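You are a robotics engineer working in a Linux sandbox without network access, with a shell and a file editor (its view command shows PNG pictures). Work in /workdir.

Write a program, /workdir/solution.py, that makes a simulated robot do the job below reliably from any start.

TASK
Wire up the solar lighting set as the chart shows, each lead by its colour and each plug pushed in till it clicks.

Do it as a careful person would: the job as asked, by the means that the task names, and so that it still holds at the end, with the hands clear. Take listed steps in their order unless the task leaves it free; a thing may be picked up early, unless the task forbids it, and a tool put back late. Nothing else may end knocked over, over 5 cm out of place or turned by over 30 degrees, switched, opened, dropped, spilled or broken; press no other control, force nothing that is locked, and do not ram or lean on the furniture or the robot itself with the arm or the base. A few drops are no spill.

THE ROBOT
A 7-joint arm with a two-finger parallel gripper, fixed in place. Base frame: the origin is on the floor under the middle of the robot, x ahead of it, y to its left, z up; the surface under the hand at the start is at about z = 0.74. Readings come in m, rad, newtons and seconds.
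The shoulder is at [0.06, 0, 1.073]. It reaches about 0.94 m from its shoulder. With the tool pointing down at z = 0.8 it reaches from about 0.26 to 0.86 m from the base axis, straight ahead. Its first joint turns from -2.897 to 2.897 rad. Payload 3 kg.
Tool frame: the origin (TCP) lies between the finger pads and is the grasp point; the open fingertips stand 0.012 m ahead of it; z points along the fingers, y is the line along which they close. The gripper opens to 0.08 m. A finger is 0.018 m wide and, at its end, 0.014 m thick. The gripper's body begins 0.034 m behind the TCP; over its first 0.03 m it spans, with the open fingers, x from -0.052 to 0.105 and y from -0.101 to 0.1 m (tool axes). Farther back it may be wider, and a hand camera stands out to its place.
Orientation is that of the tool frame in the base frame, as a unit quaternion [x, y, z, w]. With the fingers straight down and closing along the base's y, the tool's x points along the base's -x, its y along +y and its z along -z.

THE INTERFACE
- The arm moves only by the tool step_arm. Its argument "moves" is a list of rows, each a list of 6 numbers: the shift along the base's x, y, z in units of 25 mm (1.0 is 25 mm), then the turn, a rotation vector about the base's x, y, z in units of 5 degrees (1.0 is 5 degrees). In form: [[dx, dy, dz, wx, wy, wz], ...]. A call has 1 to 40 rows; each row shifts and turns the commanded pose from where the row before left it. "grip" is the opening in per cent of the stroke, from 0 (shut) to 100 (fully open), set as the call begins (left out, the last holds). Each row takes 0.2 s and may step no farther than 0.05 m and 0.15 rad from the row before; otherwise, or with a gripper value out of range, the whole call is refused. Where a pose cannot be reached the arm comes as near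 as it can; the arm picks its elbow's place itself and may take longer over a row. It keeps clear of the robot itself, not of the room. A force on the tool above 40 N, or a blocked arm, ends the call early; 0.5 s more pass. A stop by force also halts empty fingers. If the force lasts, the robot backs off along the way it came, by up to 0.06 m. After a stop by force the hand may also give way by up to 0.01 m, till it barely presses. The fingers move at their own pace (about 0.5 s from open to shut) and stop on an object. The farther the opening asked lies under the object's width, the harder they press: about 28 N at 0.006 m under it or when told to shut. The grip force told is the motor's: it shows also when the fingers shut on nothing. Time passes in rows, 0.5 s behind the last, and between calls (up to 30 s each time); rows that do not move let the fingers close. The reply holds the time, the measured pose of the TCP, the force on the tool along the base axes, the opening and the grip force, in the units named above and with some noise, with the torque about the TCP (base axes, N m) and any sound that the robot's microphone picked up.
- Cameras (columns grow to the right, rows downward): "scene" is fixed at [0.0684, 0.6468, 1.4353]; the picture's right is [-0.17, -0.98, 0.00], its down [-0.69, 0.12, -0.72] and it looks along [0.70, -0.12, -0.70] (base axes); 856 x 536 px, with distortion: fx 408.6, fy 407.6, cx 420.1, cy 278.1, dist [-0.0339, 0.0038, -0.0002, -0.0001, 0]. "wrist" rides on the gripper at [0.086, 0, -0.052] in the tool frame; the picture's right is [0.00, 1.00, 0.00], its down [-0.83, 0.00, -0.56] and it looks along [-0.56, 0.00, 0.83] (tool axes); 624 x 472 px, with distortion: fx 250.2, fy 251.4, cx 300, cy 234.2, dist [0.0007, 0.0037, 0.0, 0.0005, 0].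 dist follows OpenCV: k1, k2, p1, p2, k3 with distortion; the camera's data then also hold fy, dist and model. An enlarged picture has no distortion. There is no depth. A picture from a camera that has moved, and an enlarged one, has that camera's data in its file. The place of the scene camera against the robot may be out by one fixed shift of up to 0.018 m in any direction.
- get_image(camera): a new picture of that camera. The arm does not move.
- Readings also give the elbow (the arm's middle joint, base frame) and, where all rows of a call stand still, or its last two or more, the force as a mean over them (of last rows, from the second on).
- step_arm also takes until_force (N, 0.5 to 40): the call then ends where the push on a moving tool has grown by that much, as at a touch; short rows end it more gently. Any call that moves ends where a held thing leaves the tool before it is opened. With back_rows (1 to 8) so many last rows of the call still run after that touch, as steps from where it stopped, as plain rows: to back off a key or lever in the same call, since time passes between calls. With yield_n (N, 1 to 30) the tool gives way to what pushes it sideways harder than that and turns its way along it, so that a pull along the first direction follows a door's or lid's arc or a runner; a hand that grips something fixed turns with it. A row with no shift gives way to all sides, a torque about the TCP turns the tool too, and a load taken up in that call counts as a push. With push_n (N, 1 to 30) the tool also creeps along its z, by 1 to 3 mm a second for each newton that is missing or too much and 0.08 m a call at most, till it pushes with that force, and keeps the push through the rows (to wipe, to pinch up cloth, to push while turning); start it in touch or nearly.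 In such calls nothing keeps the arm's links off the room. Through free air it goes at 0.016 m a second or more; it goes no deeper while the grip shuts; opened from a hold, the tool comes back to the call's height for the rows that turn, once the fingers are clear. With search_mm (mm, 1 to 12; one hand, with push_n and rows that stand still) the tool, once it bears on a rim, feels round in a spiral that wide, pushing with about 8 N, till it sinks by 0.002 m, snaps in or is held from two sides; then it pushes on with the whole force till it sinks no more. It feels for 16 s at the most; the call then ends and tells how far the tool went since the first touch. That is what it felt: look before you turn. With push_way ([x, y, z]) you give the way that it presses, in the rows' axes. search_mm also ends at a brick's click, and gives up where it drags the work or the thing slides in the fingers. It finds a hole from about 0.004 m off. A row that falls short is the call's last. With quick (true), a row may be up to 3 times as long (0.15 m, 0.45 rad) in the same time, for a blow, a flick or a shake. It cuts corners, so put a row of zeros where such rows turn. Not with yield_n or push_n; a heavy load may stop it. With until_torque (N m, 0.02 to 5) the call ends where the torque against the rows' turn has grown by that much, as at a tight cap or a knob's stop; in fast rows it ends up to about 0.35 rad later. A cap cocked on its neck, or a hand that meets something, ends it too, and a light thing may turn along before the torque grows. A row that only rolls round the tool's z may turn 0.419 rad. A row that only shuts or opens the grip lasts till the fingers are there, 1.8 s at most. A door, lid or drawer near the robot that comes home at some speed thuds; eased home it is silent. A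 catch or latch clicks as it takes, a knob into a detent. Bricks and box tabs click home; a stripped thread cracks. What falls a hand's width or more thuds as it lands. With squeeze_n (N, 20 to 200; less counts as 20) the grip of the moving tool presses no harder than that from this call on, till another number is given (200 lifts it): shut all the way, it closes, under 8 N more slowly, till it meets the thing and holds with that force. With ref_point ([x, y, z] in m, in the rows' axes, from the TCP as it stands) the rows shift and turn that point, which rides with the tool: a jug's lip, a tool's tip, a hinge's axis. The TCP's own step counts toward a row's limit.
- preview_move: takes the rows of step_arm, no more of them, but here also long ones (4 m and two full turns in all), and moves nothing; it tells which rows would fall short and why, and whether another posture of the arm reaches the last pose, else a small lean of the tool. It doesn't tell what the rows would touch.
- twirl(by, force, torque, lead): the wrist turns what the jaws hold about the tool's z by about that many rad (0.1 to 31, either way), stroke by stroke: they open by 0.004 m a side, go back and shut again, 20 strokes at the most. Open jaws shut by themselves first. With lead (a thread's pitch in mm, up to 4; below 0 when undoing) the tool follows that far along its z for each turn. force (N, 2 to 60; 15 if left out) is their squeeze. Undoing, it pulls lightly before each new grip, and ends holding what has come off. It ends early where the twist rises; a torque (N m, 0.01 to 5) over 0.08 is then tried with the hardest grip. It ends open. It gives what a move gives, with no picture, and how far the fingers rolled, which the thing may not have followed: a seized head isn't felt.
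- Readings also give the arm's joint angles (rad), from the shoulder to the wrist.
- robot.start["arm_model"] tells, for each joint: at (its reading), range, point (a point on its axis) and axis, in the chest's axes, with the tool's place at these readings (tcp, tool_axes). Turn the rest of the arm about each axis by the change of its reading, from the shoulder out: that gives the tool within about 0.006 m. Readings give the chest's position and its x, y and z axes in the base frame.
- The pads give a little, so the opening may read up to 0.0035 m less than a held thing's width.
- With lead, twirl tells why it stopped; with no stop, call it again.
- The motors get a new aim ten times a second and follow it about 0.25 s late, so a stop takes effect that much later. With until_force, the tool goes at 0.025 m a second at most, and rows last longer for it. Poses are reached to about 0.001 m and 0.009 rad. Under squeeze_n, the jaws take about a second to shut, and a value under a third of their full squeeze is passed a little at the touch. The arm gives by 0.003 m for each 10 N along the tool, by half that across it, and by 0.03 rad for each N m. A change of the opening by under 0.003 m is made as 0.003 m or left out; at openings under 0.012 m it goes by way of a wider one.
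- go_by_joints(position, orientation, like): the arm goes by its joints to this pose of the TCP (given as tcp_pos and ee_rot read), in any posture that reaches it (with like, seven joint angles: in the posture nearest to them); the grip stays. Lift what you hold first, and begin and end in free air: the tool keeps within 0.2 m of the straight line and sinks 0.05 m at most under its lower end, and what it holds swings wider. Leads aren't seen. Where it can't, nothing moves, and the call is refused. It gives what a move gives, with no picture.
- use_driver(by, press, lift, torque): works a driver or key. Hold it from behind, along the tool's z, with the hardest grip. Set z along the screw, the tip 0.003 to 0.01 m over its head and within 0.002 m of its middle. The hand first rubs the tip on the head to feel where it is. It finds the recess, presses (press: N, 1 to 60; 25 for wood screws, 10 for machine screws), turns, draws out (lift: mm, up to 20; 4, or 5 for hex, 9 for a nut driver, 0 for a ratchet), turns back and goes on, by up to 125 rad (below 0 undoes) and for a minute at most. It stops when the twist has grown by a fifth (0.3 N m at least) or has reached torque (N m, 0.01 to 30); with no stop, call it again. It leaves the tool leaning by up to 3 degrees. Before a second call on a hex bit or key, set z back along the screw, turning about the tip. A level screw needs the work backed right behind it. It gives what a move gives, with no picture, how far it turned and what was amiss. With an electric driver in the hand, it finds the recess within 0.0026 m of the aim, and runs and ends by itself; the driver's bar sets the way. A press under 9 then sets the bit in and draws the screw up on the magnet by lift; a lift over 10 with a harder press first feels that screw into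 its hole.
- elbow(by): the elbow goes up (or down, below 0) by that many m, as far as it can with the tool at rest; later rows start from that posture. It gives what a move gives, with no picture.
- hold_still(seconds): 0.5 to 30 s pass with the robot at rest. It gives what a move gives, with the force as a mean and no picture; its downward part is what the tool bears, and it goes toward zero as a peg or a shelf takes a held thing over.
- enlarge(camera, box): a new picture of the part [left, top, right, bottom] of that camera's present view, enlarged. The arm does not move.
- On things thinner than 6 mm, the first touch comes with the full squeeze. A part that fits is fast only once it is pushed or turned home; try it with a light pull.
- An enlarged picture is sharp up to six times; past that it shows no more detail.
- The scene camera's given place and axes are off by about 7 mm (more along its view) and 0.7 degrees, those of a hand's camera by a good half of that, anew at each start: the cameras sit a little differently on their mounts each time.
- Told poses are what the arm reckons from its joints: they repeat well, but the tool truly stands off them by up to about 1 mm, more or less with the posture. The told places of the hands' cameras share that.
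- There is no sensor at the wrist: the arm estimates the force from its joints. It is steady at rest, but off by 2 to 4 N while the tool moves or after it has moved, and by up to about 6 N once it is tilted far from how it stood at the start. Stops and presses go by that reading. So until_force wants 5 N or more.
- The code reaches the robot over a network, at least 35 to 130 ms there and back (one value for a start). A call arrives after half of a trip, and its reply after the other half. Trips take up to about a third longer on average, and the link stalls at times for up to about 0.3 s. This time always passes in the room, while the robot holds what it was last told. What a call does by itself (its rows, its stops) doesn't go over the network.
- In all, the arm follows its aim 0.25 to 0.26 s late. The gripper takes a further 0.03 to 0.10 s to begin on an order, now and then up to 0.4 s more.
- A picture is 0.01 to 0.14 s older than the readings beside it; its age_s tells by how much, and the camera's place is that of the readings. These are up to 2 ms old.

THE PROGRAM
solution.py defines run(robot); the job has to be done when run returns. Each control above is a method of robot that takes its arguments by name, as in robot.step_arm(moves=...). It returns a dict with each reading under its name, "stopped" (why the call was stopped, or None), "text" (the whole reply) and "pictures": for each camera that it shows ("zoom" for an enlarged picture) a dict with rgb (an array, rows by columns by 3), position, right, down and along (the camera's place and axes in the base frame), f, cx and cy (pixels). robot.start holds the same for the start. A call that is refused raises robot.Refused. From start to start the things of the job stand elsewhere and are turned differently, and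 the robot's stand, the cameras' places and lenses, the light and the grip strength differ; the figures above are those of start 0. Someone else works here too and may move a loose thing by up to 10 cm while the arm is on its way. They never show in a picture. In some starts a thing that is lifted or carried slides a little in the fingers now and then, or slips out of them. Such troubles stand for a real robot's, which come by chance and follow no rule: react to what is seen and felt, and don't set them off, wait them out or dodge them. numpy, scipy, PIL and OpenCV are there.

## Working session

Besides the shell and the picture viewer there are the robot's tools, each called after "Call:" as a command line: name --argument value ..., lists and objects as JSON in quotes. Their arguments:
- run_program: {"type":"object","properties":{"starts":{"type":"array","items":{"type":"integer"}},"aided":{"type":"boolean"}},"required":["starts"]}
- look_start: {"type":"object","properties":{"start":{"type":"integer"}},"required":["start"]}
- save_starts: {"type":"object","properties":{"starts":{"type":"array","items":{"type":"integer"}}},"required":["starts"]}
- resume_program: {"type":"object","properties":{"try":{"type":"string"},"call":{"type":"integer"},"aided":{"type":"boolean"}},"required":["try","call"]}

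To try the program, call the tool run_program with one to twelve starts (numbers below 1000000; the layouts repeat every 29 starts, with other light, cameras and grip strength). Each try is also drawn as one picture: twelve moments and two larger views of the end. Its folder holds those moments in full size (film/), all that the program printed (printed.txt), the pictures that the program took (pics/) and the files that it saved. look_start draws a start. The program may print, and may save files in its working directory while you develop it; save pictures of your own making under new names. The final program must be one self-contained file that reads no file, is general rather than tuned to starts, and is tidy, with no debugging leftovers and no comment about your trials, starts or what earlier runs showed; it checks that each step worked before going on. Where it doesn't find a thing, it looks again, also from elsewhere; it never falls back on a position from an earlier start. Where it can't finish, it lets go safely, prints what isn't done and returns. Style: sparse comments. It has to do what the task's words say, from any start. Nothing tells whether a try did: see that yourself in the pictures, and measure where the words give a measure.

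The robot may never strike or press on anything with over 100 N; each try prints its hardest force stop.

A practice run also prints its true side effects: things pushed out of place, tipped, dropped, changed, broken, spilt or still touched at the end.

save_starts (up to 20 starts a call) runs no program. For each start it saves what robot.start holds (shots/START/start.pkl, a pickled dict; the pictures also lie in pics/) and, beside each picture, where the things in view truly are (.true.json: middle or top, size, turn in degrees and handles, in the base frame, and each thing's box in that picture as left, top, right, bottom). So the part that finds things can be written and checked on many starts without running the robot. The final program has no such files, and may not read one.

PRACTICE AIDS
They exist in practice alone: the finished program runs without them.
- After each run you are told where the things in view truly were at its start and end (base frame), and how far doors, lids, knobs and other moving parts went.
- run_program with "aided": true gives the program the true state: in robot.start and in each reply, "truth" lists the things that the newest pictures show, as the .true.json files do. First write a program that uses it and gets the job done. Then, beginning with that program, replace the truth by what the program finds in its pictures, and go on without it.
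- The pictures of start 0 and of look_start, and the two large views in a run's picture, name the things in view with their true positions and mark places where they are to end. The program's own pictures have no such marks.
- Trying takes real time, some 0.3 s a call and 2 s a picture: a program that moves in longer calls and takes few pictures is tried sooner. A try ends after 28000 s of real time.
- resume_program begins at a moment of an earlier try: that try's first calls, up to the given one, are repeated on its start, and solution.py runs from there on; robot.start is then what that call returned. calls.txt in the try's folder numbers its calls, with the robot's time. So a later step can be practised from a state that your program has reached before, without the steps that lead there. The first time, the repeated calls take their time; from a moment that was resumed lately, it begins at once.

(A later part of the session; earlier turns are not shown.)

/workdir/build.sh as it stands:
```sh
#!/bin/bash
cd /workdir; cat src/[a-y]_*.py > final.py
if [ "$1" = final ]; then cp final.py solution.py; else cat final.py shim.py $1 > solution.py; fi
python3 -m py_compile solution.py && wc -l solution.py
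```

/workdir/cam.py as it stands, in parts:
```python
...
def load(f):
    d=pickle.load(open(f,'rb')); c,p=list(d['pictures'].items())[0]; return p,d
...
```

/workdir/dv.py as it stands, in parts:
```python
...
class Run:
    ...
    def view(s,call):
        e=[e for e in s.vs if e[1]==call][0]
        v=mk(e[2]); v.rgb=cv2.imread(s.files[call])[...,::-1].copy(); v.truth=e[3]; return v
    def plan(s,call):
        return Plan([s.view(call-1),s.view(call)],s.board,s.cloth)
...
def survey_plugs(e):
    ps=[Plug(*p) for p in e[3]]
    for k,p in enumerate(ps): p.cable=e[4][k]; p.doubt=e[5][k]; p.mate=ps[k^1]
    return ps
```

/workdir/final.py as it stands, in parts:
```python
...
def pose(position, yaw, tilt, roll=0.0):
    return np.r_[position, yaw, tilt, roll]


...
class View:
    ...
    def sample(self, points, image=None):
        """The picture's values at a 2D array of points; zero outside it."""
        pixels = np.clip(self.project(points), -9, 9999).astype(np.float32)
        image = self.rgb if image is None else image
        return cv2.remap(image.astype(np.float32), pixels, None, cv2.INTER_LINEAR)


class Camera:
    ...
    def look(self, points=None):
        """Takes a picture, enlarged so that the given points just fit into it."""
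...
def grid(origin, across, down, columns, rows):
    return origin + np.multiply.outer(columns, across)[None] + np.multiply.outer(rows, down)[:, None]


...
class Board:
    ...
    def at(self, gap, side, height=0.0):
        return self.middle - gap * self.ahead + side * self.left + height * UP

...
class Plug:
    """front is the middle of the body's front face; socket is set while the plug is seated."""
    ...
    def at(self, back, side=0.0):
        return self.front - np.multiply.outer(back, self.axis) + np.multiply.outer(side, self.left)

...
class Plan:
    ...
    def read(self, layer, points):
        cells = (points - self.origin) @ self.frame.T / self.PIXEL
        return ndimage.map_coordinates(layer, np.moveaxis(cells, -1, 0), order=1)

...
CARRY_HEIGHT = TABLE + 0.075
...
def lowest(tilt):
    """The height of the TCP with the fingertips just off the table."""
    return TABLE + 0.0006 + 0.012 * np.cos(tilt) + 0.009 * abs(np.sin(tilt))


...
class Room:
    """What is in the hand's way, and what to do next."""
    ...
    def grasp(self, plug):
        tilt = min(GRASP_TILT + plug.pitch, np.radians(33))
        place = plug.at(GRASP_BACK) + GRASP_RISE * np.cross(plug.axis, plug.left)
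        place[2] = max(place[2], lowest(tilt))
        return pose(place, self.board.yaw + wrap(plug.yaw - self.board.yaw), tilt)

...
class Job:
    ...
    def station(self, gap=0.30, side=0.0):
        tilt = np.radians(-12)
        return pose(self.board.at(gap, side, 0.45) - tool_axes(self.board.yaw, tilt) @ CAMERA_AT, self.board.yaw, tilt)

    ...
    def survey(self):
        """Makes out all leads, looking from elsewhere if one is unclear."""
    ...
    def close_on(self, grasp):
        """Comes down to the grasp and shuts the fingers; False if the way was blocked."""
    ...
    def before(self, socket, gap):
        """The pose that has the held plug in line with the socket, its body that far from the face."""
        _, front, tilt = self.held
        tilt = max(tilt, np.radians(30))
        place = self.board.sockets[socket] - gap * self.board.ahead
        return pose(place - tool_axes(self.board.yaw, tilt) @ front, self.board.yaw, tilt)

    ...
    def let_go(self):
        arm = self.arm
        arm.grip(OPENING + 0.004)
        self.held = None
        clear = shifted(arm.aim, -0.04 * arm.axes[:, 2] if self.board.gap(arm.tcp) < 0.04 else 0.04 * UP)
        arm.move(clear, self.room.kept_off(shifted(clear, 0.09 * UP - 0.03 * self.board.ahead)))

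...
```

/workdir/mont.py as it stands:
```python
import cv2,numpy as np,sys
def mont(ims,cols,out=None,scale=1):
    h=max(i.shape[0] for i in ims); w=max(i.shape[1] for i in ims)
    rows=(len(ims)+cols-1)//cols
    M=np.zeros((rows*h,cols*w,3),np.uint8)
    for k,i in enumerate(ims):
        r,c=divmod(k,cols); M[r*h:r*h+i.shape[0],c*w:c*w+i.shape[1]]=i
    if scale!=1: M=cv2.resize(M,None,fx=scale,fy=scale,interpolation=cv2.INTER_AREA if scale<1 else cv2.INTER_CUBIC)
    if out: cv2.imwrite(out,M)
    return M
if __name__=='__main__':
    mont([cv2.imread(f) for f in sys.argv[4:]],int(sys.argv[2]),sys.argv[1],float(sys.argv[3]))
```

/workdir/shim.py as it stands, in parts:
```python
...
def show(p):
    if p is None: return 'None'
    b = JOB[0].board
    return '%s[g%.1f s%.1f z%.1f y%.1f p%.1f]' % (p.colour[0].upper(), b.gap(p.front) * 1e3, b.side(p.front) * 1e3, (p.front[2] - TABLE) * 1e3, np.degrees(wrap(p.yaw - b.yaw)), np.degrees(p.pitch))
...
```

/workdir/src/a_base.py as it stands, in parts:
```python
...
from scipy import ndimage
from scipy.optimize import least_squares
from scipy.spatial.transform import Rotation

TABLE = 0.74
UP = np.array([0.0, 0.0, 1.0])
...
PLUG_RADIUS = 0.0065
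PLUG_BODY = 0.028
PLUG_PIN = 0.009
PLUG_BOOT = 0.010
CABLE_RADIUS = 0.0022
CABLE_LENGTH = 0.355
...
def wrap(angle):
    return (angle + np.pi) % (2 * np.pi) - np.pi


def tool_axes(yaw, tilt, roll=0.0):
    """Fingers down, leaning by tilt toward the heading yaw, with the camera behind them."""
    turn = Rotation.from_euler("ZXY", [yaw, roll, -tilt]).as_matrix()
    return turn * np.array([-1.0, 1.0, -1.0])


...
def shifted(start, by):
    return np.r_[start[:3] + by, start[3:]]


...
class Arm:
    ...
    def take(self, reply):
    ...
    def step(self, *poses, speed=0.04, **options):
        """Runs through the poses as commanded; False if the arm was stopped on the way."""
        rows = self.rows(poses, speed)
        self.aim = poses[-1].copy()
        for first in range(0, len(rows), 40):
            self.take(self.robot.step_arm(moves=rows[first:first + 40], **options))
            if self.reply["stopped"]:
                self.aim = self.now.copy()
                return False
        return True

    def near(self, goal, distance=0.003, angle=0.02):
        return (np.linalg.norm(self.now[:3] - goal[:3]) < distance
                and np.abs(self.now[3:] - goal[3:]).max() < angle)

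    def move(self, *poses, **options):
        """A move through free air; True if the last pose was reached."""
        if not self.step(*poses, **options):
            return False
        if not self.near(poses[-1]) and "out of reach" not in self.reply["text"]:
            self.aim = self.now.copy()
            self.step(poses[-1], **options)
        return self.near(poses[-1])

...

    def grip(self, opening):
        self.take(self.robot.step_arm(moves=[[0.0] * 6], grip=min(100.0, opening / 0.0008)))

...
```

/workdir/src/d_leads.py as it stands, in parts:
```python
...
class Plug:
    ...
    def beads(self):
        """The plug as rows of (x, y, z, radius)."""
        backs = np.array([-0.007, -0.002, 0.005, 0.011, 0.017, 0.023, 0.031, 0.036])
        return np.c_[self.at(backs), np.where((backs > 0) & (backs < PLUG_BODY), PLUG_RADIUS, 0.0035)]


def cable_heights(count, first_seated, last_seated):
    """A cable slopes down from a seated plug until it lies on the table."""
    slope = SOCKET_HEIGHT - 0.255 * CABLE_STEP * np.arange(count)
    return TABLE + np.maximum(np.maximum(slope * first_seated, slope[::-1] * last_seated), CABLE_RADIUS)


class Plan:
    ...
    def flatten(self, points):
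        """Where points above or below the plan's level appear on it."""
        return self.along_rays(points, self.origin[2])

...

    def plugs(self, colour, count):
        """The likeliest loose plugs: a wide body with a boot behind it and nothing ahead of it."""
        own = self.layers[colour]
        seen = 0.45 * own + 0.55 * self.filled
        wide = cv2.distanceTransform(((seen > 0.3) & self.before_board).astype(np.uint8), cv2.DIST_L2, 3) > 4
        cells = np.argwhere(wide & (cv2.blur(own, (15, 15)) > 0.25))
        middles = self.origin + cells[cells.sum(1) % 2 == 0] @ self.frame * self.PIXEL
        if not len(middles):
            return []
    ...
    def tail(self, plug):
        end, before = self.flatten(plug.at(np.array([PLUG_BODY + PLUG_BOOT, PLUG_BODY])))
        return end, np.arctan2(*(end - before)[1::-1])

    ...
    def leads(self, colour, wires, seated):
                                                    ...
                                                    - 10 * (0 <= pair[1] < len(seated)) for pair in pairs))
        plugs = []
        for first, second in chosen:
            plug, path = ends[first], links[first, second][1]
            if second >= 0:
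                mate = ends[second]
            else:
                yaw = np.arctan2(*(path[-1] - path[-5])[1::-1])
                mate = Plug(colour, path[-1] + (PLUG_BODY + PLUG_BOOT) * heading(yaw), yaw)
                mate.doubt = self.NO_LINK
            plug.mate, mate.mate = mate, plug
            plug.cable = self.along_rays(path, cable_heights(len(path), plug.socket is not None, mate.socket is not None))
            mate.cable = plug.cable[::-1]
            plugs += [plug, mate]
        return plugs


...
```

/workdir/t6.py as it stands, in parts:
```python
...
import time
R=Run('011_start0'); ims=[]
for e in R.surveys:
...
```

```bash
cd /workdir && python3 - <<'E'
import re
s=open('src/a_base.py').read()
s=s.replace('''            if self.reply["stopped"]:
                self.aim''','''            if self.reply["stopped"] or "out of reach" in self.reply["text"]:
                self.aim''')
s=s.replace('''        if not self.near(poses[-1]) and "out of reach" not in self.reply["text"]:''','''        if not self.near(poses[-1]):''')
s=s.replace('''    def grip(self, opening):''','''    def swing(self, goal, elbow):
        """Goes to the pose by the joints, with the elbow out to one side (1 or -1) or up (0)."""
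        bearing = np.arctan2(goal[1], goal[0])
        like = [bearing + 1.7 * elbow, 0.7 if elbow else -0.2, -1.95 * elbow, 2.1, 0.55 * elbow, 1.55,
                bearing - goal[3] - 0.55 * elbow]
        try:
            self.take(self.robot.go_by_joints(position=goal[:3].tolist(), like=like,
                                              orientation=Rotation.from_matrix(tool_axes(*goal[3:])).as_quat().tolist()))
        except self.robot.Refused:
            return False
        self.aim = self.now.copy()
        self.aim[3] = self.now[3] = goal[3] + wrap(self.now[3] - goal[3])
        return self.move(goal)

    def grip(self, opening):''')
open('src/a_base.py','w').write(s)
E
cat > x2.py <<'E'
def experiment(job):
    arm, b = job.arm, job.board
    rng = np.random.default_rng(0)
    room = Room(b, job.wires, {}, [])
    cases = []
    for k in range(60):
        side = rng.uniform(-.42, .38); sk = int(np.argmin(np.abs(b.side(b.sockets) - side - rng.normal(0, .1))))
        cases.append((rng.uniform(.06, .28), side, np.radians([0, 45, -45, 90, -90, 135, -135, 20, -20, 0][k % 10]), sk))
    arm.move(job.station())
    for el in (1, -1, 0):
        ok = arm.swing(job.station(), el)
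        print('POSTURE', el, ok, arm.reply['joint angles'], arm.reply['elbow'], arm.robot.t)
        bad = 0
        for gap, side, yaw, sk in cases:
            p = Plug('red', b.at(gap, side, PLUG_RADIUS), b.yaw + yaw)
            g = room.grasp(p)
            job.held = ('red', tool_axes(*g[3:]).T @ (p.front - g[:3]), g[4])
            a, e = g.copy(), job.before(sk, .045); a[2] = e[2] = CARRY_HEIGHT
            path = [shifted(g, .13 * UP), g, a, e, job.before(sk, -.005), shifted(e, .1 * UP - .05 * b.ahead)]
            rows = arm.rows(path, .04)
            if len(rows) > 40: rows = arm.rows(path, .15)
            r = arm.robot.preview_move(moves=rows[:40])
            if 'fall short' in r['text']:
                bad += 1
                print('  g%.2f s%.2f y%.0f sk%d n%d:' % (gap, side, np.degrees(yaw), sk, len(rows)), r['text'].replace('\n', ' | ')[:110 if bad > 1 else 900])
            elif gap == cases[0][0]: print(r)
        print('bad', bad)
E
python3 mkres.py 013_start17 28 x2.py; sed -n 26,31p runs/013_start17/calls.txt
```

```text
1153 solution.py
26 37.0 s step_arm
27 37.0 s enlarge
28 40.2 s step_arm
29 40.3 s enlarge
30 40.3 s enlarge
31 42.9 s preview_move
```

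Call:
resume_program --try "013_start17" --call 28 --aided true

```text
start 17: the program ran to its end; ended at 69 s after 187 calls; force stops 0; side effects: none; picture: runs/014_start17/film.png
truly, at the start (base frame, m): yellow lead middle [0.449, -0.252, 0.745]; yellow plug middle [0.565, -0.2, 0.746], turned -75.0 degrees; yellow plug middle [0.537, -0.27, 0.748], turned -73.0 degrees; yellow lead middle [0.507, -0.013, 0.744]; yellow plug middle [0.617, 0.028, 0.746], turned -86.0 degrees; yellow plug middle [0.609, -0.051, 0.746], turned -89.0 degrees; red lead middle [0.556, -0.025, 0.744]; red plug middle [0.666, -0.017, 0.746], turned -104.0 degrees; red plug middle [0.648, -0.092, 0.746], turned -108.0 degrees; white lead middle [0.535, -0.345, 0.743]; white plug middle [0.647, -0.345, 0.746], turned -110.0 degrees; white plug middle [0.619, -0.419, 0.746], turned -111.0 degrees; white lead middle [0.495, -0.137, 0.744]; white plug middle [0.635, -0.152, 0.746], turned -110.0 degrees; white plug middle [0.492, -0.264, 0.747], turned -156.0 degrees
truly, at the end (base frame, m): yellow lead middle [0.449, -0.252, 0.745]; yellow plug middle [0.565, -0.2, 0.746], turned -75.0 degrees; yellow plug middle [0.537, -0.27, 0.748], turned -73.0 degrees; yellow lead middle [0.507, -0.013, 0.744]; yellow plug middle [0.617, 0.028, 0.746], turned -86.0 degrees; yellow plug middle [0.609, -0.051, 0.746], turned -89.0 degrees; red lead middle [0.556, -0.025, 0.744]; red plug middle [0.666, -0.017, 0.746], turned -104.0 degrees; red plug middle [0.648, -0.092, 0.746], turned -108.0 degrees; white lead middle [0.535, -0.345, 0.743]; white plug middle [0.647, -0.345, 0.746], turned -110.0 degrees; white plug middle [0.619, -0.419, 0.746], turned -111.0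 degrees; white lead middle [0.495, -0.137, 0.744]; white plug middle [0.635, -0.152, 0.746], turned -110.0 degrees; white plug middle [0.492, -0.264, 0.747], turned -156.0 degrees
, 'yaw': -73.0, 'tilt': 82, 'foot_top_z': [0.738, 0.758]}, {'name': 'yellow lead', 'centre': [0.507, -0.013, 0.744], 'corners': [[0.455, 0.017, 0.742], [0.453, -0.045, 0.744], [0.586, -0.051, 0.746], [0.594, 0.027, 0.746]], 'top_z': 0.747}, {'name': 'yellow plug', 'centre': [0.617, 0.028, 0.746], 'size': [0.013, 0.013, 0.048], 'yaw': -86.0, 'tilt': 90, 'foot_top_z': [0.74, 0.753]}, {'name': 'yellow plug', 'centre': [0.609, -0.051, 0.746], 'size': [0.013, 0.013, 0.048], 'yaw': -89.0, 'tilt': 90, 'foot_top_z': [0.739, 0.754]}, {'name': 'red lead', 'centre': [0.556, -0.025, 0.744], 'corners': [[0.514, 0.02, 0.745], [0.496, -0.039, 0.742], [0.626, -0.085, 0.746], [0.644, -0.011, 0.746]], 'top_z': 0.746}, {'name': 'red plug', 'centre': [0.666, -0.017, 0.746], 'size': [0.013, 0.013, 0.048], 'yaw': -104.0, 'tilt': 90, 'foot_top_z': [0.739, 0.754]}, {'name': 'red plug', 'centre': [0.648, -0.092, 0.746], 'size': [0.013, 0.013, 0.048], 'yaw': -108.0, 'tilt': 90, 'foot_top_z': [0.74, 0.753]}, {'name': 'white lead', 'centre': [0.535, -0.345, 0.743], 'corners': [[0.499, -0.295, 0.742], [0.476, -0.357, 0.742], [0.598, -0.411, 0.746], [0.626, -0.337, 0.746]], 'top_z': 0.746}, {'name': 'white plug', 'centre': [0.647, -0.345, 0.746], 'size': [0.013, 0.013, 0.048], 'yaw': -110.0, 'tilt': 90, 'foot_top_z': [0.74, 0.753]}, {'name': 'white plug', 'centre': [0.619, -0.419, 0.746], 'size': [0.013, 0.013, 0.048], 'yaw': -111.0, 'tilt': 90, 'foot_top_z': [0.74, 0.753]}, {'name': 'white lead', 'centre': [0.495, -0.137, 0.744], 'corners': [[0.498, -0.082, 0.742], [0.433, -0.129, 0.743], [0.483, -0.243, 0.748], [0.614, -0.144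, 0.746]], 'top_z': 0.748}, {'name': 'white plug', 'centre': [0.635, -0.152, 0.746], 'size': [0.013, 0.013, 0.048], 'yaw': -110.0, 'tilt': 90, 'foot_top_z': [0.74, 0.753]}, {'name': 'white plug', 'centre': [0.492, -0.264, 0.747], 'size': [0.013, 0.013, 0.048], 'yaw': -156.0, 'tilt': 87, 'foot_top_z': [0.739, 0.755]}], 'pictures': {}}
  g0.18 s-0.28 y135 sk9 n46: would fall short: row 20, 21, 22, 23, 24, 25, 26, 27, 28, 29, 30, 31, 32, 33, 34 (row 20: the arm is stretched; short by 0.011 m and 0.052 rad; another posture of the arm reaches the last pose)
  g0.06 s-0.40 y20 sk9 n29: would fall short: row 13, 15, 16, 17 (row 13: the arm is stretched; short by 0.005 m and 0.017 rad; another po
  g0.15 s-0.37 y90 sk9 n34: would fall short: row 14, 15, 16, 17, 18, 19, 20, 21, 22, 23 (row 14: the arm is stretched; short by 0.032 m a
bad 3
END seated [] calls 215 real 89
```

```bash
cd /workdir && cut -c1-170 runs/014_start17/printed.txt
```

```text
POSTURE 1 True [1.147, 0.63, -1.81, 1.965, 0.463, 1.531, -0.827] [0.203, 0.1221, 1.3401] 43.0
{'stopped': None, 'text': 'every row is in reach', 'every row is in reach': '', 'truth': [{'name': 'yellow lead', 'centre': [0.449, -0.252, 0.745], 'corners': [[0.543, -0
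  g0.18 s-0.28 y135 sk9 n46: would fall short: row 20, 21, 22, 23, 24, 25, 26, 27, 28, 29, 30, 31, 32, 33, 34 (row 20: the arm is stretched; short by 0.011 m and 0.052 ra
  g0.06 s-0.40 y20 sk9 n29: would fall short: row 13, 15, 16, 17 (row 13: the arm is stretched; short by 0.007 m and 0.017 rad; another po
  g0.15 s-0.37 y90 sk9 n34: would fall short: row 13, 14, 15, 16, 17, 18, 19, 20, 21, 22, 23 (row 13: the arm is stretched; short by 0.003
bad 3
POSTURE -1 True [-1.936, 0.599, 1.815, 1.953, -0.581, 1.593, 0.049] [0.0771, -0.1797, 1.3449] 55.1
{'stopped': None, 'text': 'every row is in reach', 'every row is in reach': '', 'truth': [{'name': 'yellow lead', 'centre': [0.449, -0.252, 0.745], 'corners': [[0.543, -0
  g0.18 s-0.28 y135 sk9 n46: would fall short: row 20, 21, 22, 23, 24, 25, 26, 27, 28, 29, 30, 31, 32, 33, 34 (row 20: the arm is stretched; short by 0.012 m and 0.07 rad
  g0.23 s0.34 y-135 sk0 n46: would fall short: row 15, 16, 17, 18, 19, 20, 21, 22, 23, 24, 25 (row 15: joint 3, 7 at its end (1 is at the s
  g0.06 s-0.40 y20 sk9 n29: would fall short: row 13, 15, 16, 17 (row 13: the arm is stretched; short by 0.008 m and 0.017 rad; another po
  g0.25 s0.34 y-45 sk0 n31: would fall short: row 11, 12, 24, 26 (row 11: joint 7 at its end (1 is at the shoulder); short by 0.018 m and 
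  g0.15 s-0.37 y90 sk9 n34: would fall short: row 13, 14, 15, 16, 17, 18, 19, 20, 21, 22, 23 (row 13: the arm is stretched; short by 0.003
  g0.23 s-0.03 y-90 sk4 n34: would fall short: row 30, 31, 32, 33, 34 (row 30: joint 1, 6 at its end (1 is at the shoulder); short by 0.012
bad 6
POSTURE 0 True [-0.386, -0.07, -0.003, 1.988, -0.08, 1.421, -0.375] [0.1159, -0.0231, 1.3942] 64.3
{'stopped': None, 'text': 'every row is in reach', 'every row is in reach': '', 'truth': [{'name': 'yellow lead', 'centre': [0.449, -0.252, 0.745], 'corners': [[0.543, -0
  g0.18 s-0.28 y135 sk9 n46: would fall short: row 20, 21, 22, 23, 24, 25, 26, 27, 28, 29, 30, 31, 32, 33, 34 (row 20: the arm is stretched; short by 0.011 m and 0.052 ra
  g0.06 s-0.40 y20 sk9 n29: would fall short: row 13, 15, 16, 17 (row 13: the arm is stretched; short by 0.005 m and 0.017 rad; another po
  g0.15 s-0.37 y90 sk9 n34: would fall short: row 14, 15, 16, 17, 18, 19, 20, 21, 22, 23 (row 14: the arm is stretched; short by 0.032 m a
bad 3
END seated [] calls 215 real 89
```

```bash
cd /workdir && cat > x3.py <<'E'
def snap(job, name):
    p = job.arm.robot.r.get_image(camera='scene')['pictures']['scene']
    loc = np.array([p['right'], p['down'], p['along']]) @ (job.arm.tcp - .1 * UP - np.array(p['position']))
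    c = loc[:2] / loc[2] * p['f'] + [p['cx'], p['cy']]
    x, y = int(np.clip(c[0] - 120, 0, 856 - 240)), int(np.clip(c[1] - 75, 0, 536 - 150))
    z = job.arm.robot.r.enlarge(camera='scene', box=[x, y, x + 240, y + 150])['pictures']['zoom']
    cv2.imwrite('snap_%s.png' % name, z['rgb'][..., ::-1])
def plan_pic(job, name):
    b = job.board; job.survey()
    vs = [job.camera.look([b.at(near, edge) for near in (-0.04, .5) for edge in (-0.02 * sign, 0.56 * sign)]) for sign in (-1, 1)]
    pts = grid(b.at(-.03, .55, .004), -b.left, -b.ahead, np.arange(0, 1.1, .0013), np.arange(0, .6, .0013))
    cv2.imwrite('plan_%s.png' % name, np.maximum(*[v.sample(pts) for v in vs])[..., ::-1])
    print(name, ' '.join(show(p) for p in job.room.plugs))
def bottom(job, colour, side):
    b = job.board
    p = min([p for p in job.room.plugs if p.colour == colour], key=lambda p: abs(b.side(p.front) - side))
    k = len(p.cable) // 2
    yaw = np.arctan2(*(p.cable[k - 3] - p.cable[k + 3])[1::-1])
    if wrap(yaw - b.yaw) < 0: yaw += np.pi
    g = pose(np.r_[p.cable[k, :2], lowest(0)], b.yaw + wrap(yaw - b.yaw), 0.0)
    print('grasp', job.close_on(g), job.arm.width)
    return g
def experiment(job):
    arm, b = job.arm, job.board
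    arm.swing(job.station(), 1)
    plan_pic(job, '0')
    g = bottom(job, 'yellow', .35)
    arc = [shifted(g, .19 * ((1 - np.cos(a)) * b.ahead + np.sin(a) * UP)) for a in np.linspace(0, np.pi / 2, 6)]
    arm.move(*arc[1:], shifted(arc[-1], .05 * UP), speed=.02); snap(job, 'a1')
    sh = -.12 * b.ahead - .1 * b.left
    arm.move(shifted(arc[-1], .05 * UP + sh), speed=.02); snap(job, 'a2')
    arm.move(*[shifted(p, sh + .003 * UP) for p in arc[::-1]], speed=.02); snap(job, 'a3')
    job.let_go(); plan_pic(job, '1')
    g = bottom(job, 'white', -.33)
    arm.move(shifted(g, .05 * UP), shifted(g, .05 * UP - .12 * b.ahead), shifted(g, .003 * UP - .14 * b.ahead), speed=.02)
    job.let_go(); plan_pic(job, '2')
    g = bottom(job, 'yellow', -.18)
    arm.move(shifted(g, .08 * UP), shifted(g, .14 * UP + .25 * b.left), speed=.02); snap(job, 'c1')
    arm.move(shifted(g, .003 * UP + .2 * b.left - .15 * b.ahead), speed=.02)
    job.let_go(); plan_pic(job, '3')
E
python3 mkres.py 013_start0 28 x3.py; sed -n 24,31p runs/013_start0/calls.txt
```

```text
1166 solution.py
24 30.9 s enlarge
25 34.0 s step_arm
26 34.1 s enlarge
27 37.5 s step_arm
28 37.6 s enlarge
29 37.7 s enlarge
30 40.5 s preview_move
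31 43.0 s step_arm
```

```bash
cd /workdir && python3 mkres.py 013_start0 27 x3.py
```

```text
1166 solution.py
```

Call:
resume_program --try "013_start0" --call 27

```text
start 0: the program ran to its end; ended at 163 s after 69 calls; force stops 1, the hardest at 40 N; side effects: none; picture: runs/015_start0/film.png
truly, at the start (base frame, m): yellow lead middle [0.515, -0.214, 0.743]; yellow plug middle [0.61, -0.155, 0.746], turned -78.0 degrees; yellow plug middle [0.626, -0.233, 0.746], turned -79.0 degrees; yellow lead middle [0.526, 0.265, 0.743]; yellow plug middle [0.634, 0.297, 0.746], turned -95.0 degrees; yellow plug middle [0.628, 0.217, 0.746], turned -95.0 degrees; red lead middle [0.526, 0.118, 0.743]; red plug middle [0.639, 0.117, 0.746], turned -112.0 degrees; red plug middle [0.609, 0.042, 0.746], turned -112.0 degrees; white lead middle [0.486, -0.28, 0.745]; white plug middle [0.596, -0.295, 0.747], turned -118.0 degrees; white plug middle [0.562, -0.366, 0.746], turned -121.0 degrees; white lead middle [0.565, -0.107, 0.743]; white plug middle [0.662, -0.064, 0.746], turned -79.0 degrees; white plug middle [0.678, -0.142, 0.746], turned -79.0 degrees
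truly, at the end (base frame, m): yellow lead middle [0.365, -0.044, 0.743]; yellow plug middle [0.465, -0.045, 0.747], turned -111.0 degrees; yellow plug middle [0.468, -0.103, 0.747], turned -107.0 degrees; yellow lead middle [0.403, 0.171, 0.743]; yellow plug middle [0.512, 0.197, 0.747], turned -94.0 degrees; yellow plug middle [0.504, 0.142, 0.747], turned -87.0 degrees; red lead middle [0.526, 0.118, 0.743]; red plug middle [0.639, 0.117, 0.746], turned -112.0 degrees; red plug middle [0.609, 0.042, 0.746], turned -112.0 degrees; white lead middle [0.563, -0.095, 0.743]; white plug middle [0.661, -0.064, 0.747], turned -84.0 degrees; white plug middle [0.674, -0.142, 0.747], turned -84.0 degrees
survey #32 t=40 seated= n=10 
[ WARN:0@40.271] global loadsave.cpp:1063 imwrite_ Unsupported depth image for selected encoder is fallbacked to CV_8U.
0 Y[g100.2 s-185.4 z6.5 y10.7 p0.0] Y[g116.2 s-107.4 z6.5 y10.7 p0.0] Y[g98.0 s260.8 z6.5 y-4.8 p0.0] Y[g91.0 s339.8 z6.5 y-4.8 p0.0] R[g117.9 s82.2 z6.5 y-20.2 p0.0] R[g88.9 s155.2 z6.5 y-20.2 p0.0] W[g63.2 s-16.4 z6.5 y10.7 p0.0] W[g49.2 s-94.4 z6.5 y10.7 p0.0] W[g131.4 s-258.0 z6.5 y-25.4 p0.0] W[g164.9 s-330.1 z6.5 y-30.5 p0.0]
grasp True 0.0029
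survey #45 t=70 seated= n=10 
1 Y[g116.2 s-107.4 z6.5 y10.7 p0.0] Y[g99.2 s-184.4 z6.5 y10.7 p0.0] Y[g222.0 s188.1 z6.5 y0.4 p0.0] Y[g214.0 s240.8 z6.5 y-4.8 p0.0] R[g87.9 s156.2 z6.5 y-20.2 p0.0] R[g115.9 s82.2 z6.5 y-20.2 p0.0] W[g63.2 s-16.4 z6.5 y10.7 p0.0] W[g47.2 s-94.4 z6.5 y10.7 p0.0] W[g164.9 s-328.1 z6.5 y-30.5 p0.0] W[g129.4 s-258.0 z6.5 y-25.4 p0.0]
   #49 step_arm stopped=stopped in row 6: the force on the tool passed its limit at 40 N (the  heard=None F=[-0.8, -2.3, -1.9] w=0.0209 
grasp True 0.0032
survey #65 t=105 seated= n=10 
2 Y[g115.2 s-106.4 z6.5 y10.7 p0.0] Y[g99.2 s-184.4 z6.5 y10.7 p0.0] Y[g220.0 s188.1 z6.5 y0.4 p0.0] Y[g214.0 s240.8 z6.5 y-4.8 p0.0] R[g87.9 s156.2 z6.5 y-20.2 p0.0] R[g115.9 s82.2 z6.5 y-20.2 p0.0] W[g295.5 s-290.6 z6.5 y-15.1 p0.0] W[g260.5 s-223.6 z6.5 y-15.1 p0.0] W[g63.2 s-16.4 z6.5 y10.7 p0.0] W[g48.2 s-93.4 z6.5 y10.7 p0.0]
grasp True 0.0029
   #74 step_arm stopped=None heard=None F=[2.6, -2.9, -0.5] w=0.0248 REACH
   #75 step_arm stopped=None heard=None F=[0.9, -1.6, -1.8] w=0.0799 REACH
   #78 step_arm stopped=None heard=None F=[2.2, -2.0, -1.0] w=0.0799 REACH
   #81 step_arm stopped=None heard=None F=[0.8, -2.0, -0.7] w=0.0799 REACH
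   #84 step_arm stopped=None heard=None F=[1.7, -2.3, -1.8] w=0.0799 REACH
survey #86 t=154 seated= n=10 HIDDEN Y[g251.4 s-64.6 z6.5 y-18.0 p0.0] HIDDEN Y[g240.2 s-12.1 z6.5 y-19.0 p0.0] HIDDEN R[g64.5 s83.0 z6.5 y-9.4 p0.0] HIDDEN W[g16.6 s456.1 z6.5 y48.0 p0.0] HIDDEN W[g-28.7 s513.3 z6.5 y48.0 p0.0]
3 Y[g257.9 s-5.8 z6.5 y-20.2 p0.0] Y[g251.4 s-64.6 z6.5 y-18.0 p0.0] Y[g269.9 s-59.8 z6.5 y-20.2 p0.0] Y[g240.2 s-12.1 z6.5 y-19.0 p0.0] R[g136.4 s167.0 z6.5 y-25.4 p0.0] R[g64.5 s83.0 z6.5 y-9.4 p0.0] W[g304.6 s139.7 z6.5 y-118.2 p0.0] W[g16.6 s456.1 z6.5 y48.0 p0.0] W[g273.1 s211.1 z6.5 y-159.5 p0.0] W[g-28.7 s513.3 z6.5 y48.0 p0.0]
END seated [] calls 88 real 172
```

```bash
cd /workdir && D=runs/015_start0; ls $D; python3 - <<'E'
import cv2,glob
from mont import mont
D='runs/015_start0/'
f=lambda p:sorted(glob.glob(D+'**/'+p,recursive=True))
a=[cv2.resize(cv2.imread(x),(846,530)) for x in f('snap_*.png')]; b=[cv2.imread(x) for x in f('plan_*.png')]
mont(a+b,2,'tmp/a.png',.7)
import pickle,numpy as np
for e in pickle.load(open(D+'log.pkl','rb')):
    if e[0]=='call' and e[1] in (45,48,49,50,51,52,70,71,72,73,74,75): print(e[1],e[3]['text'][:700].replace('\n',' | ') if e[1] in (49,74,75) else (e[3]['tcp_pos'],e[3]['joint angles']))
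E
```

```text
calls.txt
film
film.png
log.pkl
pics
plan_0.png
plan_1.png
plan_2.png
plan_3.png
printed.txt
snap_a1.png
snap_a2.png
snap_a3.png
snap_c1.png
solution.py
48 ([0.4269, -0.2508, 0.7967], [1.655, -0.449, -2.389, 2.508, -0.819, 0.421, -1.108])
49 t: 79.3 | tcp_pos: [0.4268, -0.2509, 0.7524] | ee_rot: [-0.52, 0.854, 0.0, 0.0] | ft_force: [-0.8, -2.3, -1.9] | wrist_torque: [0.03, -0.2, 0.14] | gripper_width: 0.0209 | grasp_force: 0.0 | joint angles: [1.775, -0.574, -2.543, 2.443, -1.005, 0.372, -0.97] | elbow: [0.1518, -0.2151, 1.301] | joints allow a turn about the tool's z of: [3.316, -2.793] | chest position: [0.0001, 0.0001, 1.0732] | chest axes: [[1.0, 0.0, 0.0], [0.0, 1.0, 0.0], [0.0, 0.0, 1.0]] | stops so far: 1, the hardest at 40 N | stopped in row 6: the force on the tool passed its limit at 40 N (the readings are from after the stop); the commanded pose is now the measured one
50 ([0.4268, -0.2509, 0.7524], [1.775, -0.574, -2.543, 2.443, -1.005, 0.372, -0.969])
51 ([0.2878, -0.2512, 0.7558], [1.438, -0.435, -2.562, 2.709, -1.319, 0.241, -0.958])
52 ([0.288, -0.2511, 0.756], [1.438, -0.433, -2.562, 2.709, -1.319, 0.241, -0.96])
70 ([0.4505, -0.2269, 0.7524], [0.113, 0.541, -0.492, 2.44, 0.874, 0.326, -2.899])
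71 ([0.4509, 0.0225, 0.8924], [0.852, -0.162, -0.84, 2.747, -0.25, 0.517, -1.503])
72 ([0.3005, -0.0284, 0.7549], [0.346, 0.325, -0.103, 2.833, 1.911, 0.033, -3.405])
73 ([0.3004, -0.0285, 0.755], [0.347, 0.323, -0.103, 2.833, 1.911, 0.033, -3.403])
74 t: 127.0 | tcp_pos: [0.2867, -0.0278, 0.8361] | ee_rot: [0.763, -0.647, 0.002, 0.0] | ft_force: [2.6, -2.9, -0.5] | wrist_torque: [0.28, 0.25, -0.01] | gripper_width: 0.0248 | grasp_force: 0.1 | joint angles: [-1.417, 0.511, 1.569, 2.885, 1.986, -0.569, -3.639] | elbow: [0.165, -0.1402, 1.3481] | out of reach, approached as far as the arm can: row 4 (row 4: joint 6, 7 at its end (1 is at the shoulder); short by 0.019 m and 0.0 rad) | joints allow a turn about the tool's z of: [6.283, 0.0] | chest position: [-0.0, 0.0001, 1.0732] | chest axes: [[1.0, -0.0001, 0.0], [0.0001, 1.0, 0.0], [0.0, 0.0, 1.0]] | stops so far: 1, the hardest at 40 N
75 t: 128.5 | tcp_pos: [0.2933, -0.0272, 0.8439] | ee_rot: [0.744, -0.669, 0.007, 0.001] | ft_force: [0.9, -1.6, -1.8] | wrist_torque: [0.01, 0.03, -0.16] | gripper_width: 0.0799 | grasp_force: 0.0 | joint angles: [-1.429, 0.489, 1.59, 2.852, 2.056, -0.574, -3.649] | elbow: [0.1618, -0.1338, 1.353] | out of reach, approached as far as the arm can: row 1 (row 1: joint 6, 7 at its end (1 is at the shoulder); short by 0.014 m and 0.052 rad) | joints allow a turn about the tool's z of: [6.283, 0.0] | chest position: [0.0001, 0.0001, 1.0732] | chest axes: [[1.0, 0.0, 0.0], [0.0, 1.0, 0.0], [0.0, 0.0, 1.0]] | stops so far: 1, the hardest at 40 N
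```

View /workdir/tmp/a.png

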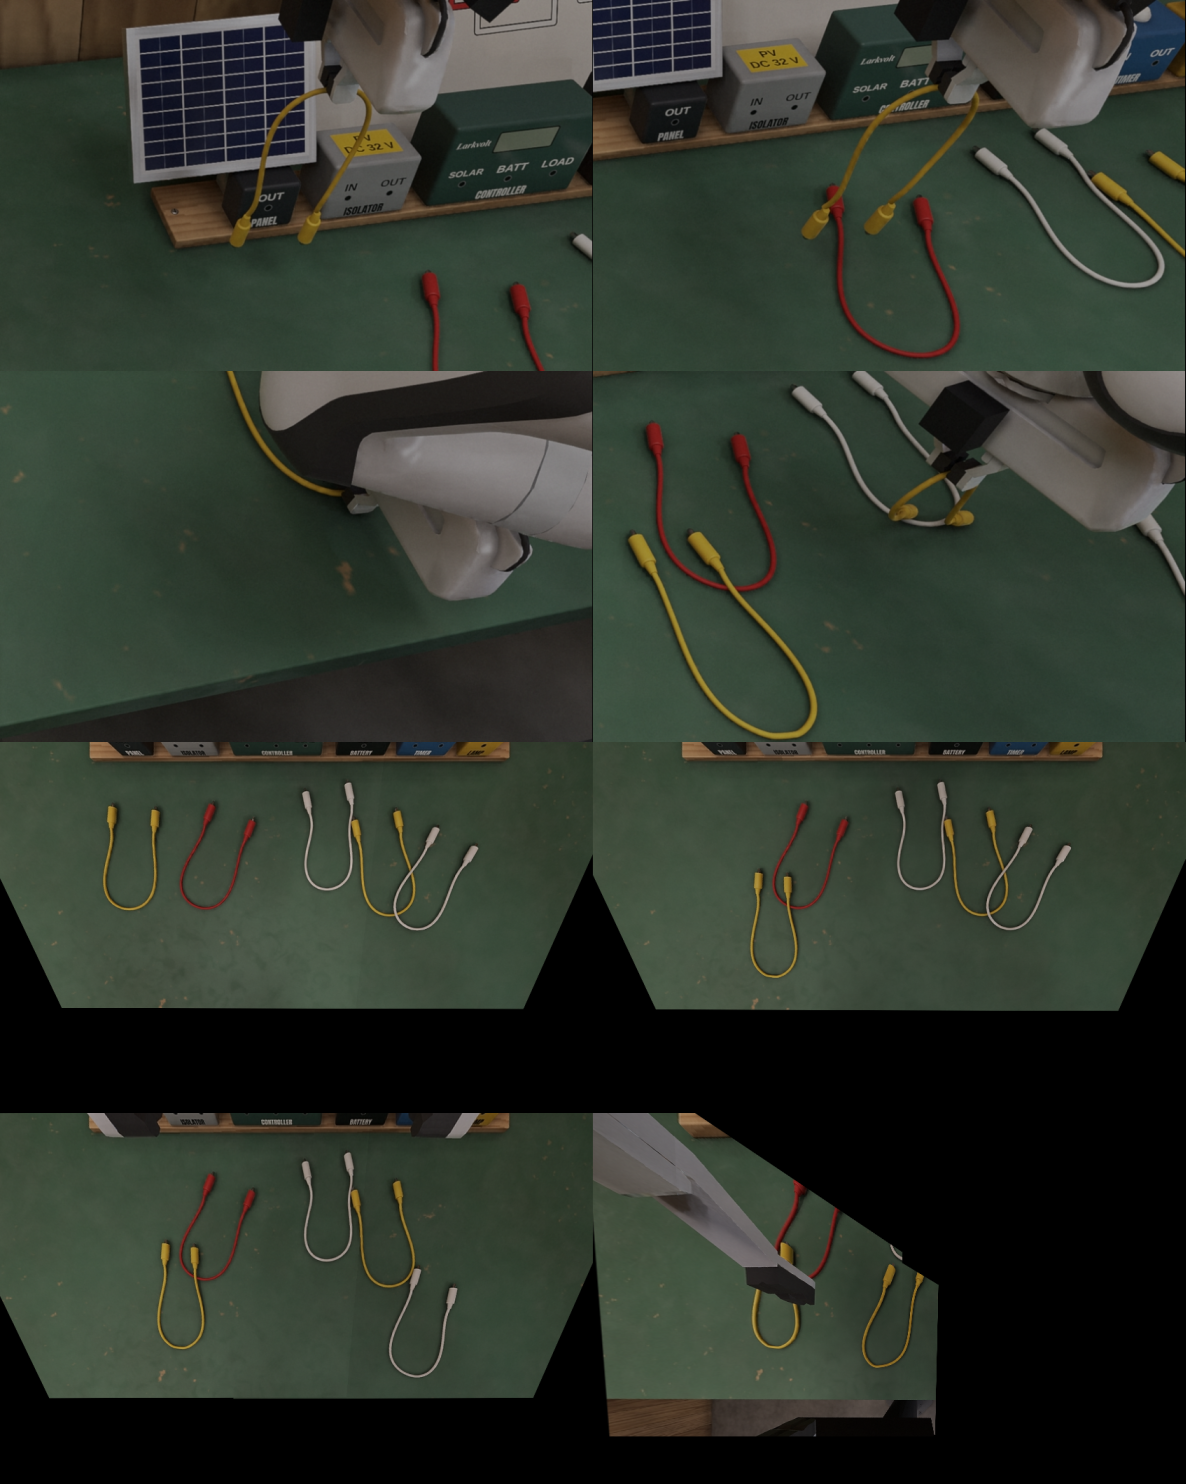

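```bash
cd /workdir && python3 - <<'E'
s=open('src/a_base.py').read()
s=s.replace("from scipy.optimize import least_squares\n","from scipy.optimize import least_squares\nfrom scipy.spatial import cKDTree\n")
s=s.replace("PLUG_BOOT = 0.010\n","PLUG_LENGTH = 0.038\n")
open('src/a_base.py','w').write(s)
s=open('src/d_leads.py').read()
s=s.replace("(PLUG_BODY + PLUG_BOOT)","PLUG_LENGTH").replace("PLUG_BODY + PLUG_BOOT","PLUG_LENGTH")
s=s.replace('''        return np.c_[self.at(backs), np.where((backs > 0) & (backs < PLUG_BODY), PLUG_RADIUS, 0.0035)]
''','''        return np.c_[self.at(backs), np.where((backs > 0) & (backs < PLUG_BODY), PLUG_RADIUS, 0.0035)]

    def spine(self):
        """Points along the whole lead, a millimetre apart."""
        line = np.vstack([self.front, self.cable, self.mate.front])
        lengths = np.r_[0, np.cumsum(np.linalg.norm(np.diff(line, axis=0), axis=1))]
        return np.transpose([np.interp(np.arange(0, lengths[-1], 0.001), lengths, values) for values in line.T])
''')
s=s.replace('''    def plugs(self, colour, count):''','''    def lies_under(self, plug, other):
        """Whether the other lead's colour shows where the two leads cross."""
        spine = self.flatten(plug.spine())
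        shared = spine[cKDTree(self.flatten(other.spine())).query(spine)[0] < 0.0017]
        return (self.read(self.layers[other.colour], shared) - self.read(self.layers[plug.colour], shared)).sum() > 0.4

    def plugs(self, colour, count):''')
open('src/d_leads.py','w').write(s)
s=open('src/e_room.py').read(); s=s.replace("(PLUG_BODY + PLUG_BOOT)","PLUG_LENGTH"); open('src/e_room.py','w').write(s)
E
cat > t7.py <<'E'
from dv import *
ims=[]
for run,idx in (('013_start0',[0,3]),('013_start1',[0,5]),('013_start17',[0,1,8,14]),('013_start18',[0]),('011_start0',[0])):
    R=Run(run)
    for i in idx:
        e=R.surveys[i]; P=R.plan(e[1]); ps=survey_plugs(e); vs=[R.view(e[1]-1),R.view(e[1])]
        for a,b in itertools.combinations(ps[::2],2):
            sp=P.flatten(a.spine()); sh=sp[cKDTree(P.flatten(b.spine())).query(sp)[0]<.0017]
            if len(sh):
                d=P.read(P.layers[a.colour],sh)-P.read(P.layers[b.colour],sh)
                c=sh[len(sh)//2]; pts=grid(c,-R.board.left,-R.board.ahead,np.arange(-.03,.03,.0003),np.arange(-.03,.03,.0003))
                im=np.ascontiguousarray(np.maximum(*[v.sample(pts) for v in vs])[...,::-1].clip(0,255).astype(np.uint8))
                cv2.putText(im,'%s-%s %.1f n%d'%(a.colour[0],b.colour[0],d.sum(),len(sh)),(3,15),0,.55,(255,255,0),1); ims.append(im)
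mont(ims,7,'tmp/a.png')
E
python3 t7.py
```

```text
Traceback (most recent call last):
  File "/workdir/t7.py", line 6, in <module>
    e=R.surveys[i]; P=R.plan(e[1]); ps=survey_plugs(e); vs=[R.view(e[1]-1),R.view(e[1])]
                                       ~~~~~~~~~~~~^^^
  File "/workdir/dv.py", line 49, in survey_plugs
    for k,p in enumerate(ps): p.cable=e[4][k]; p.doubt=e[5][k]; p.mate=ps[k^1]
                                      ~^^^
IndexError: tuple index out of range
```

View /workdir/tmp/a.png

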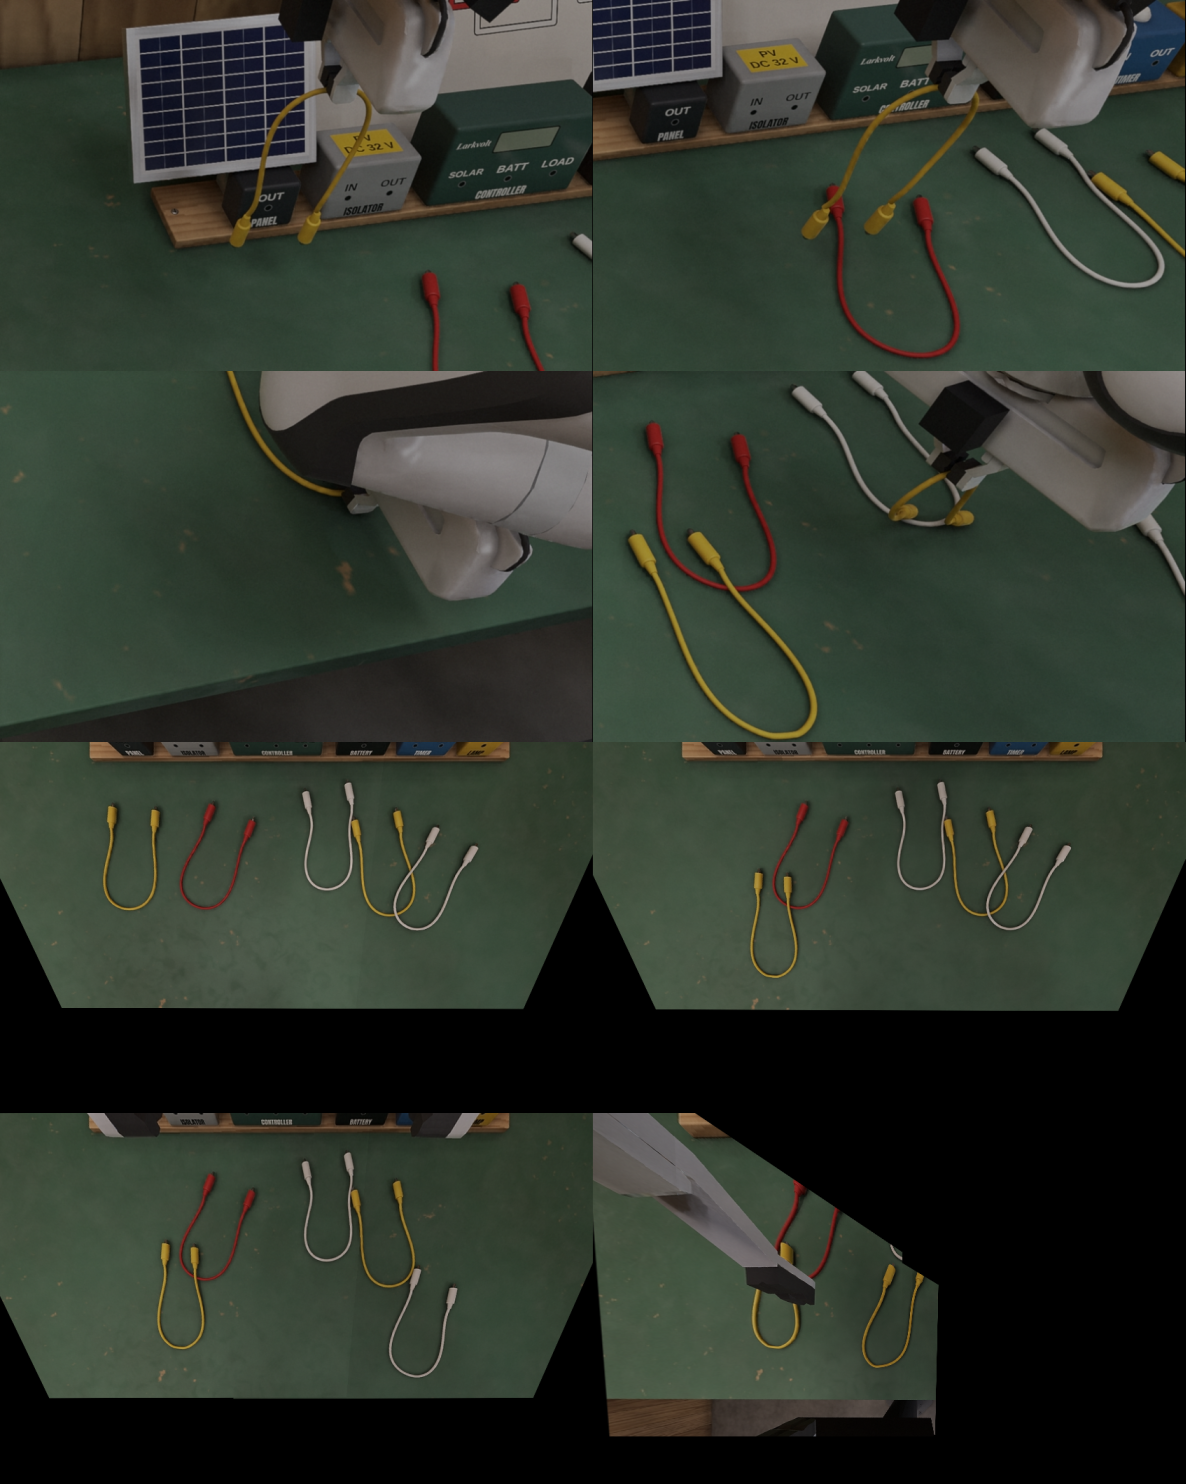

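```bash
cd /workdir && sed -i "s/,('011_start0',\[0\])//" t7.py && python3 t7.py
```

```text
(no output)
```

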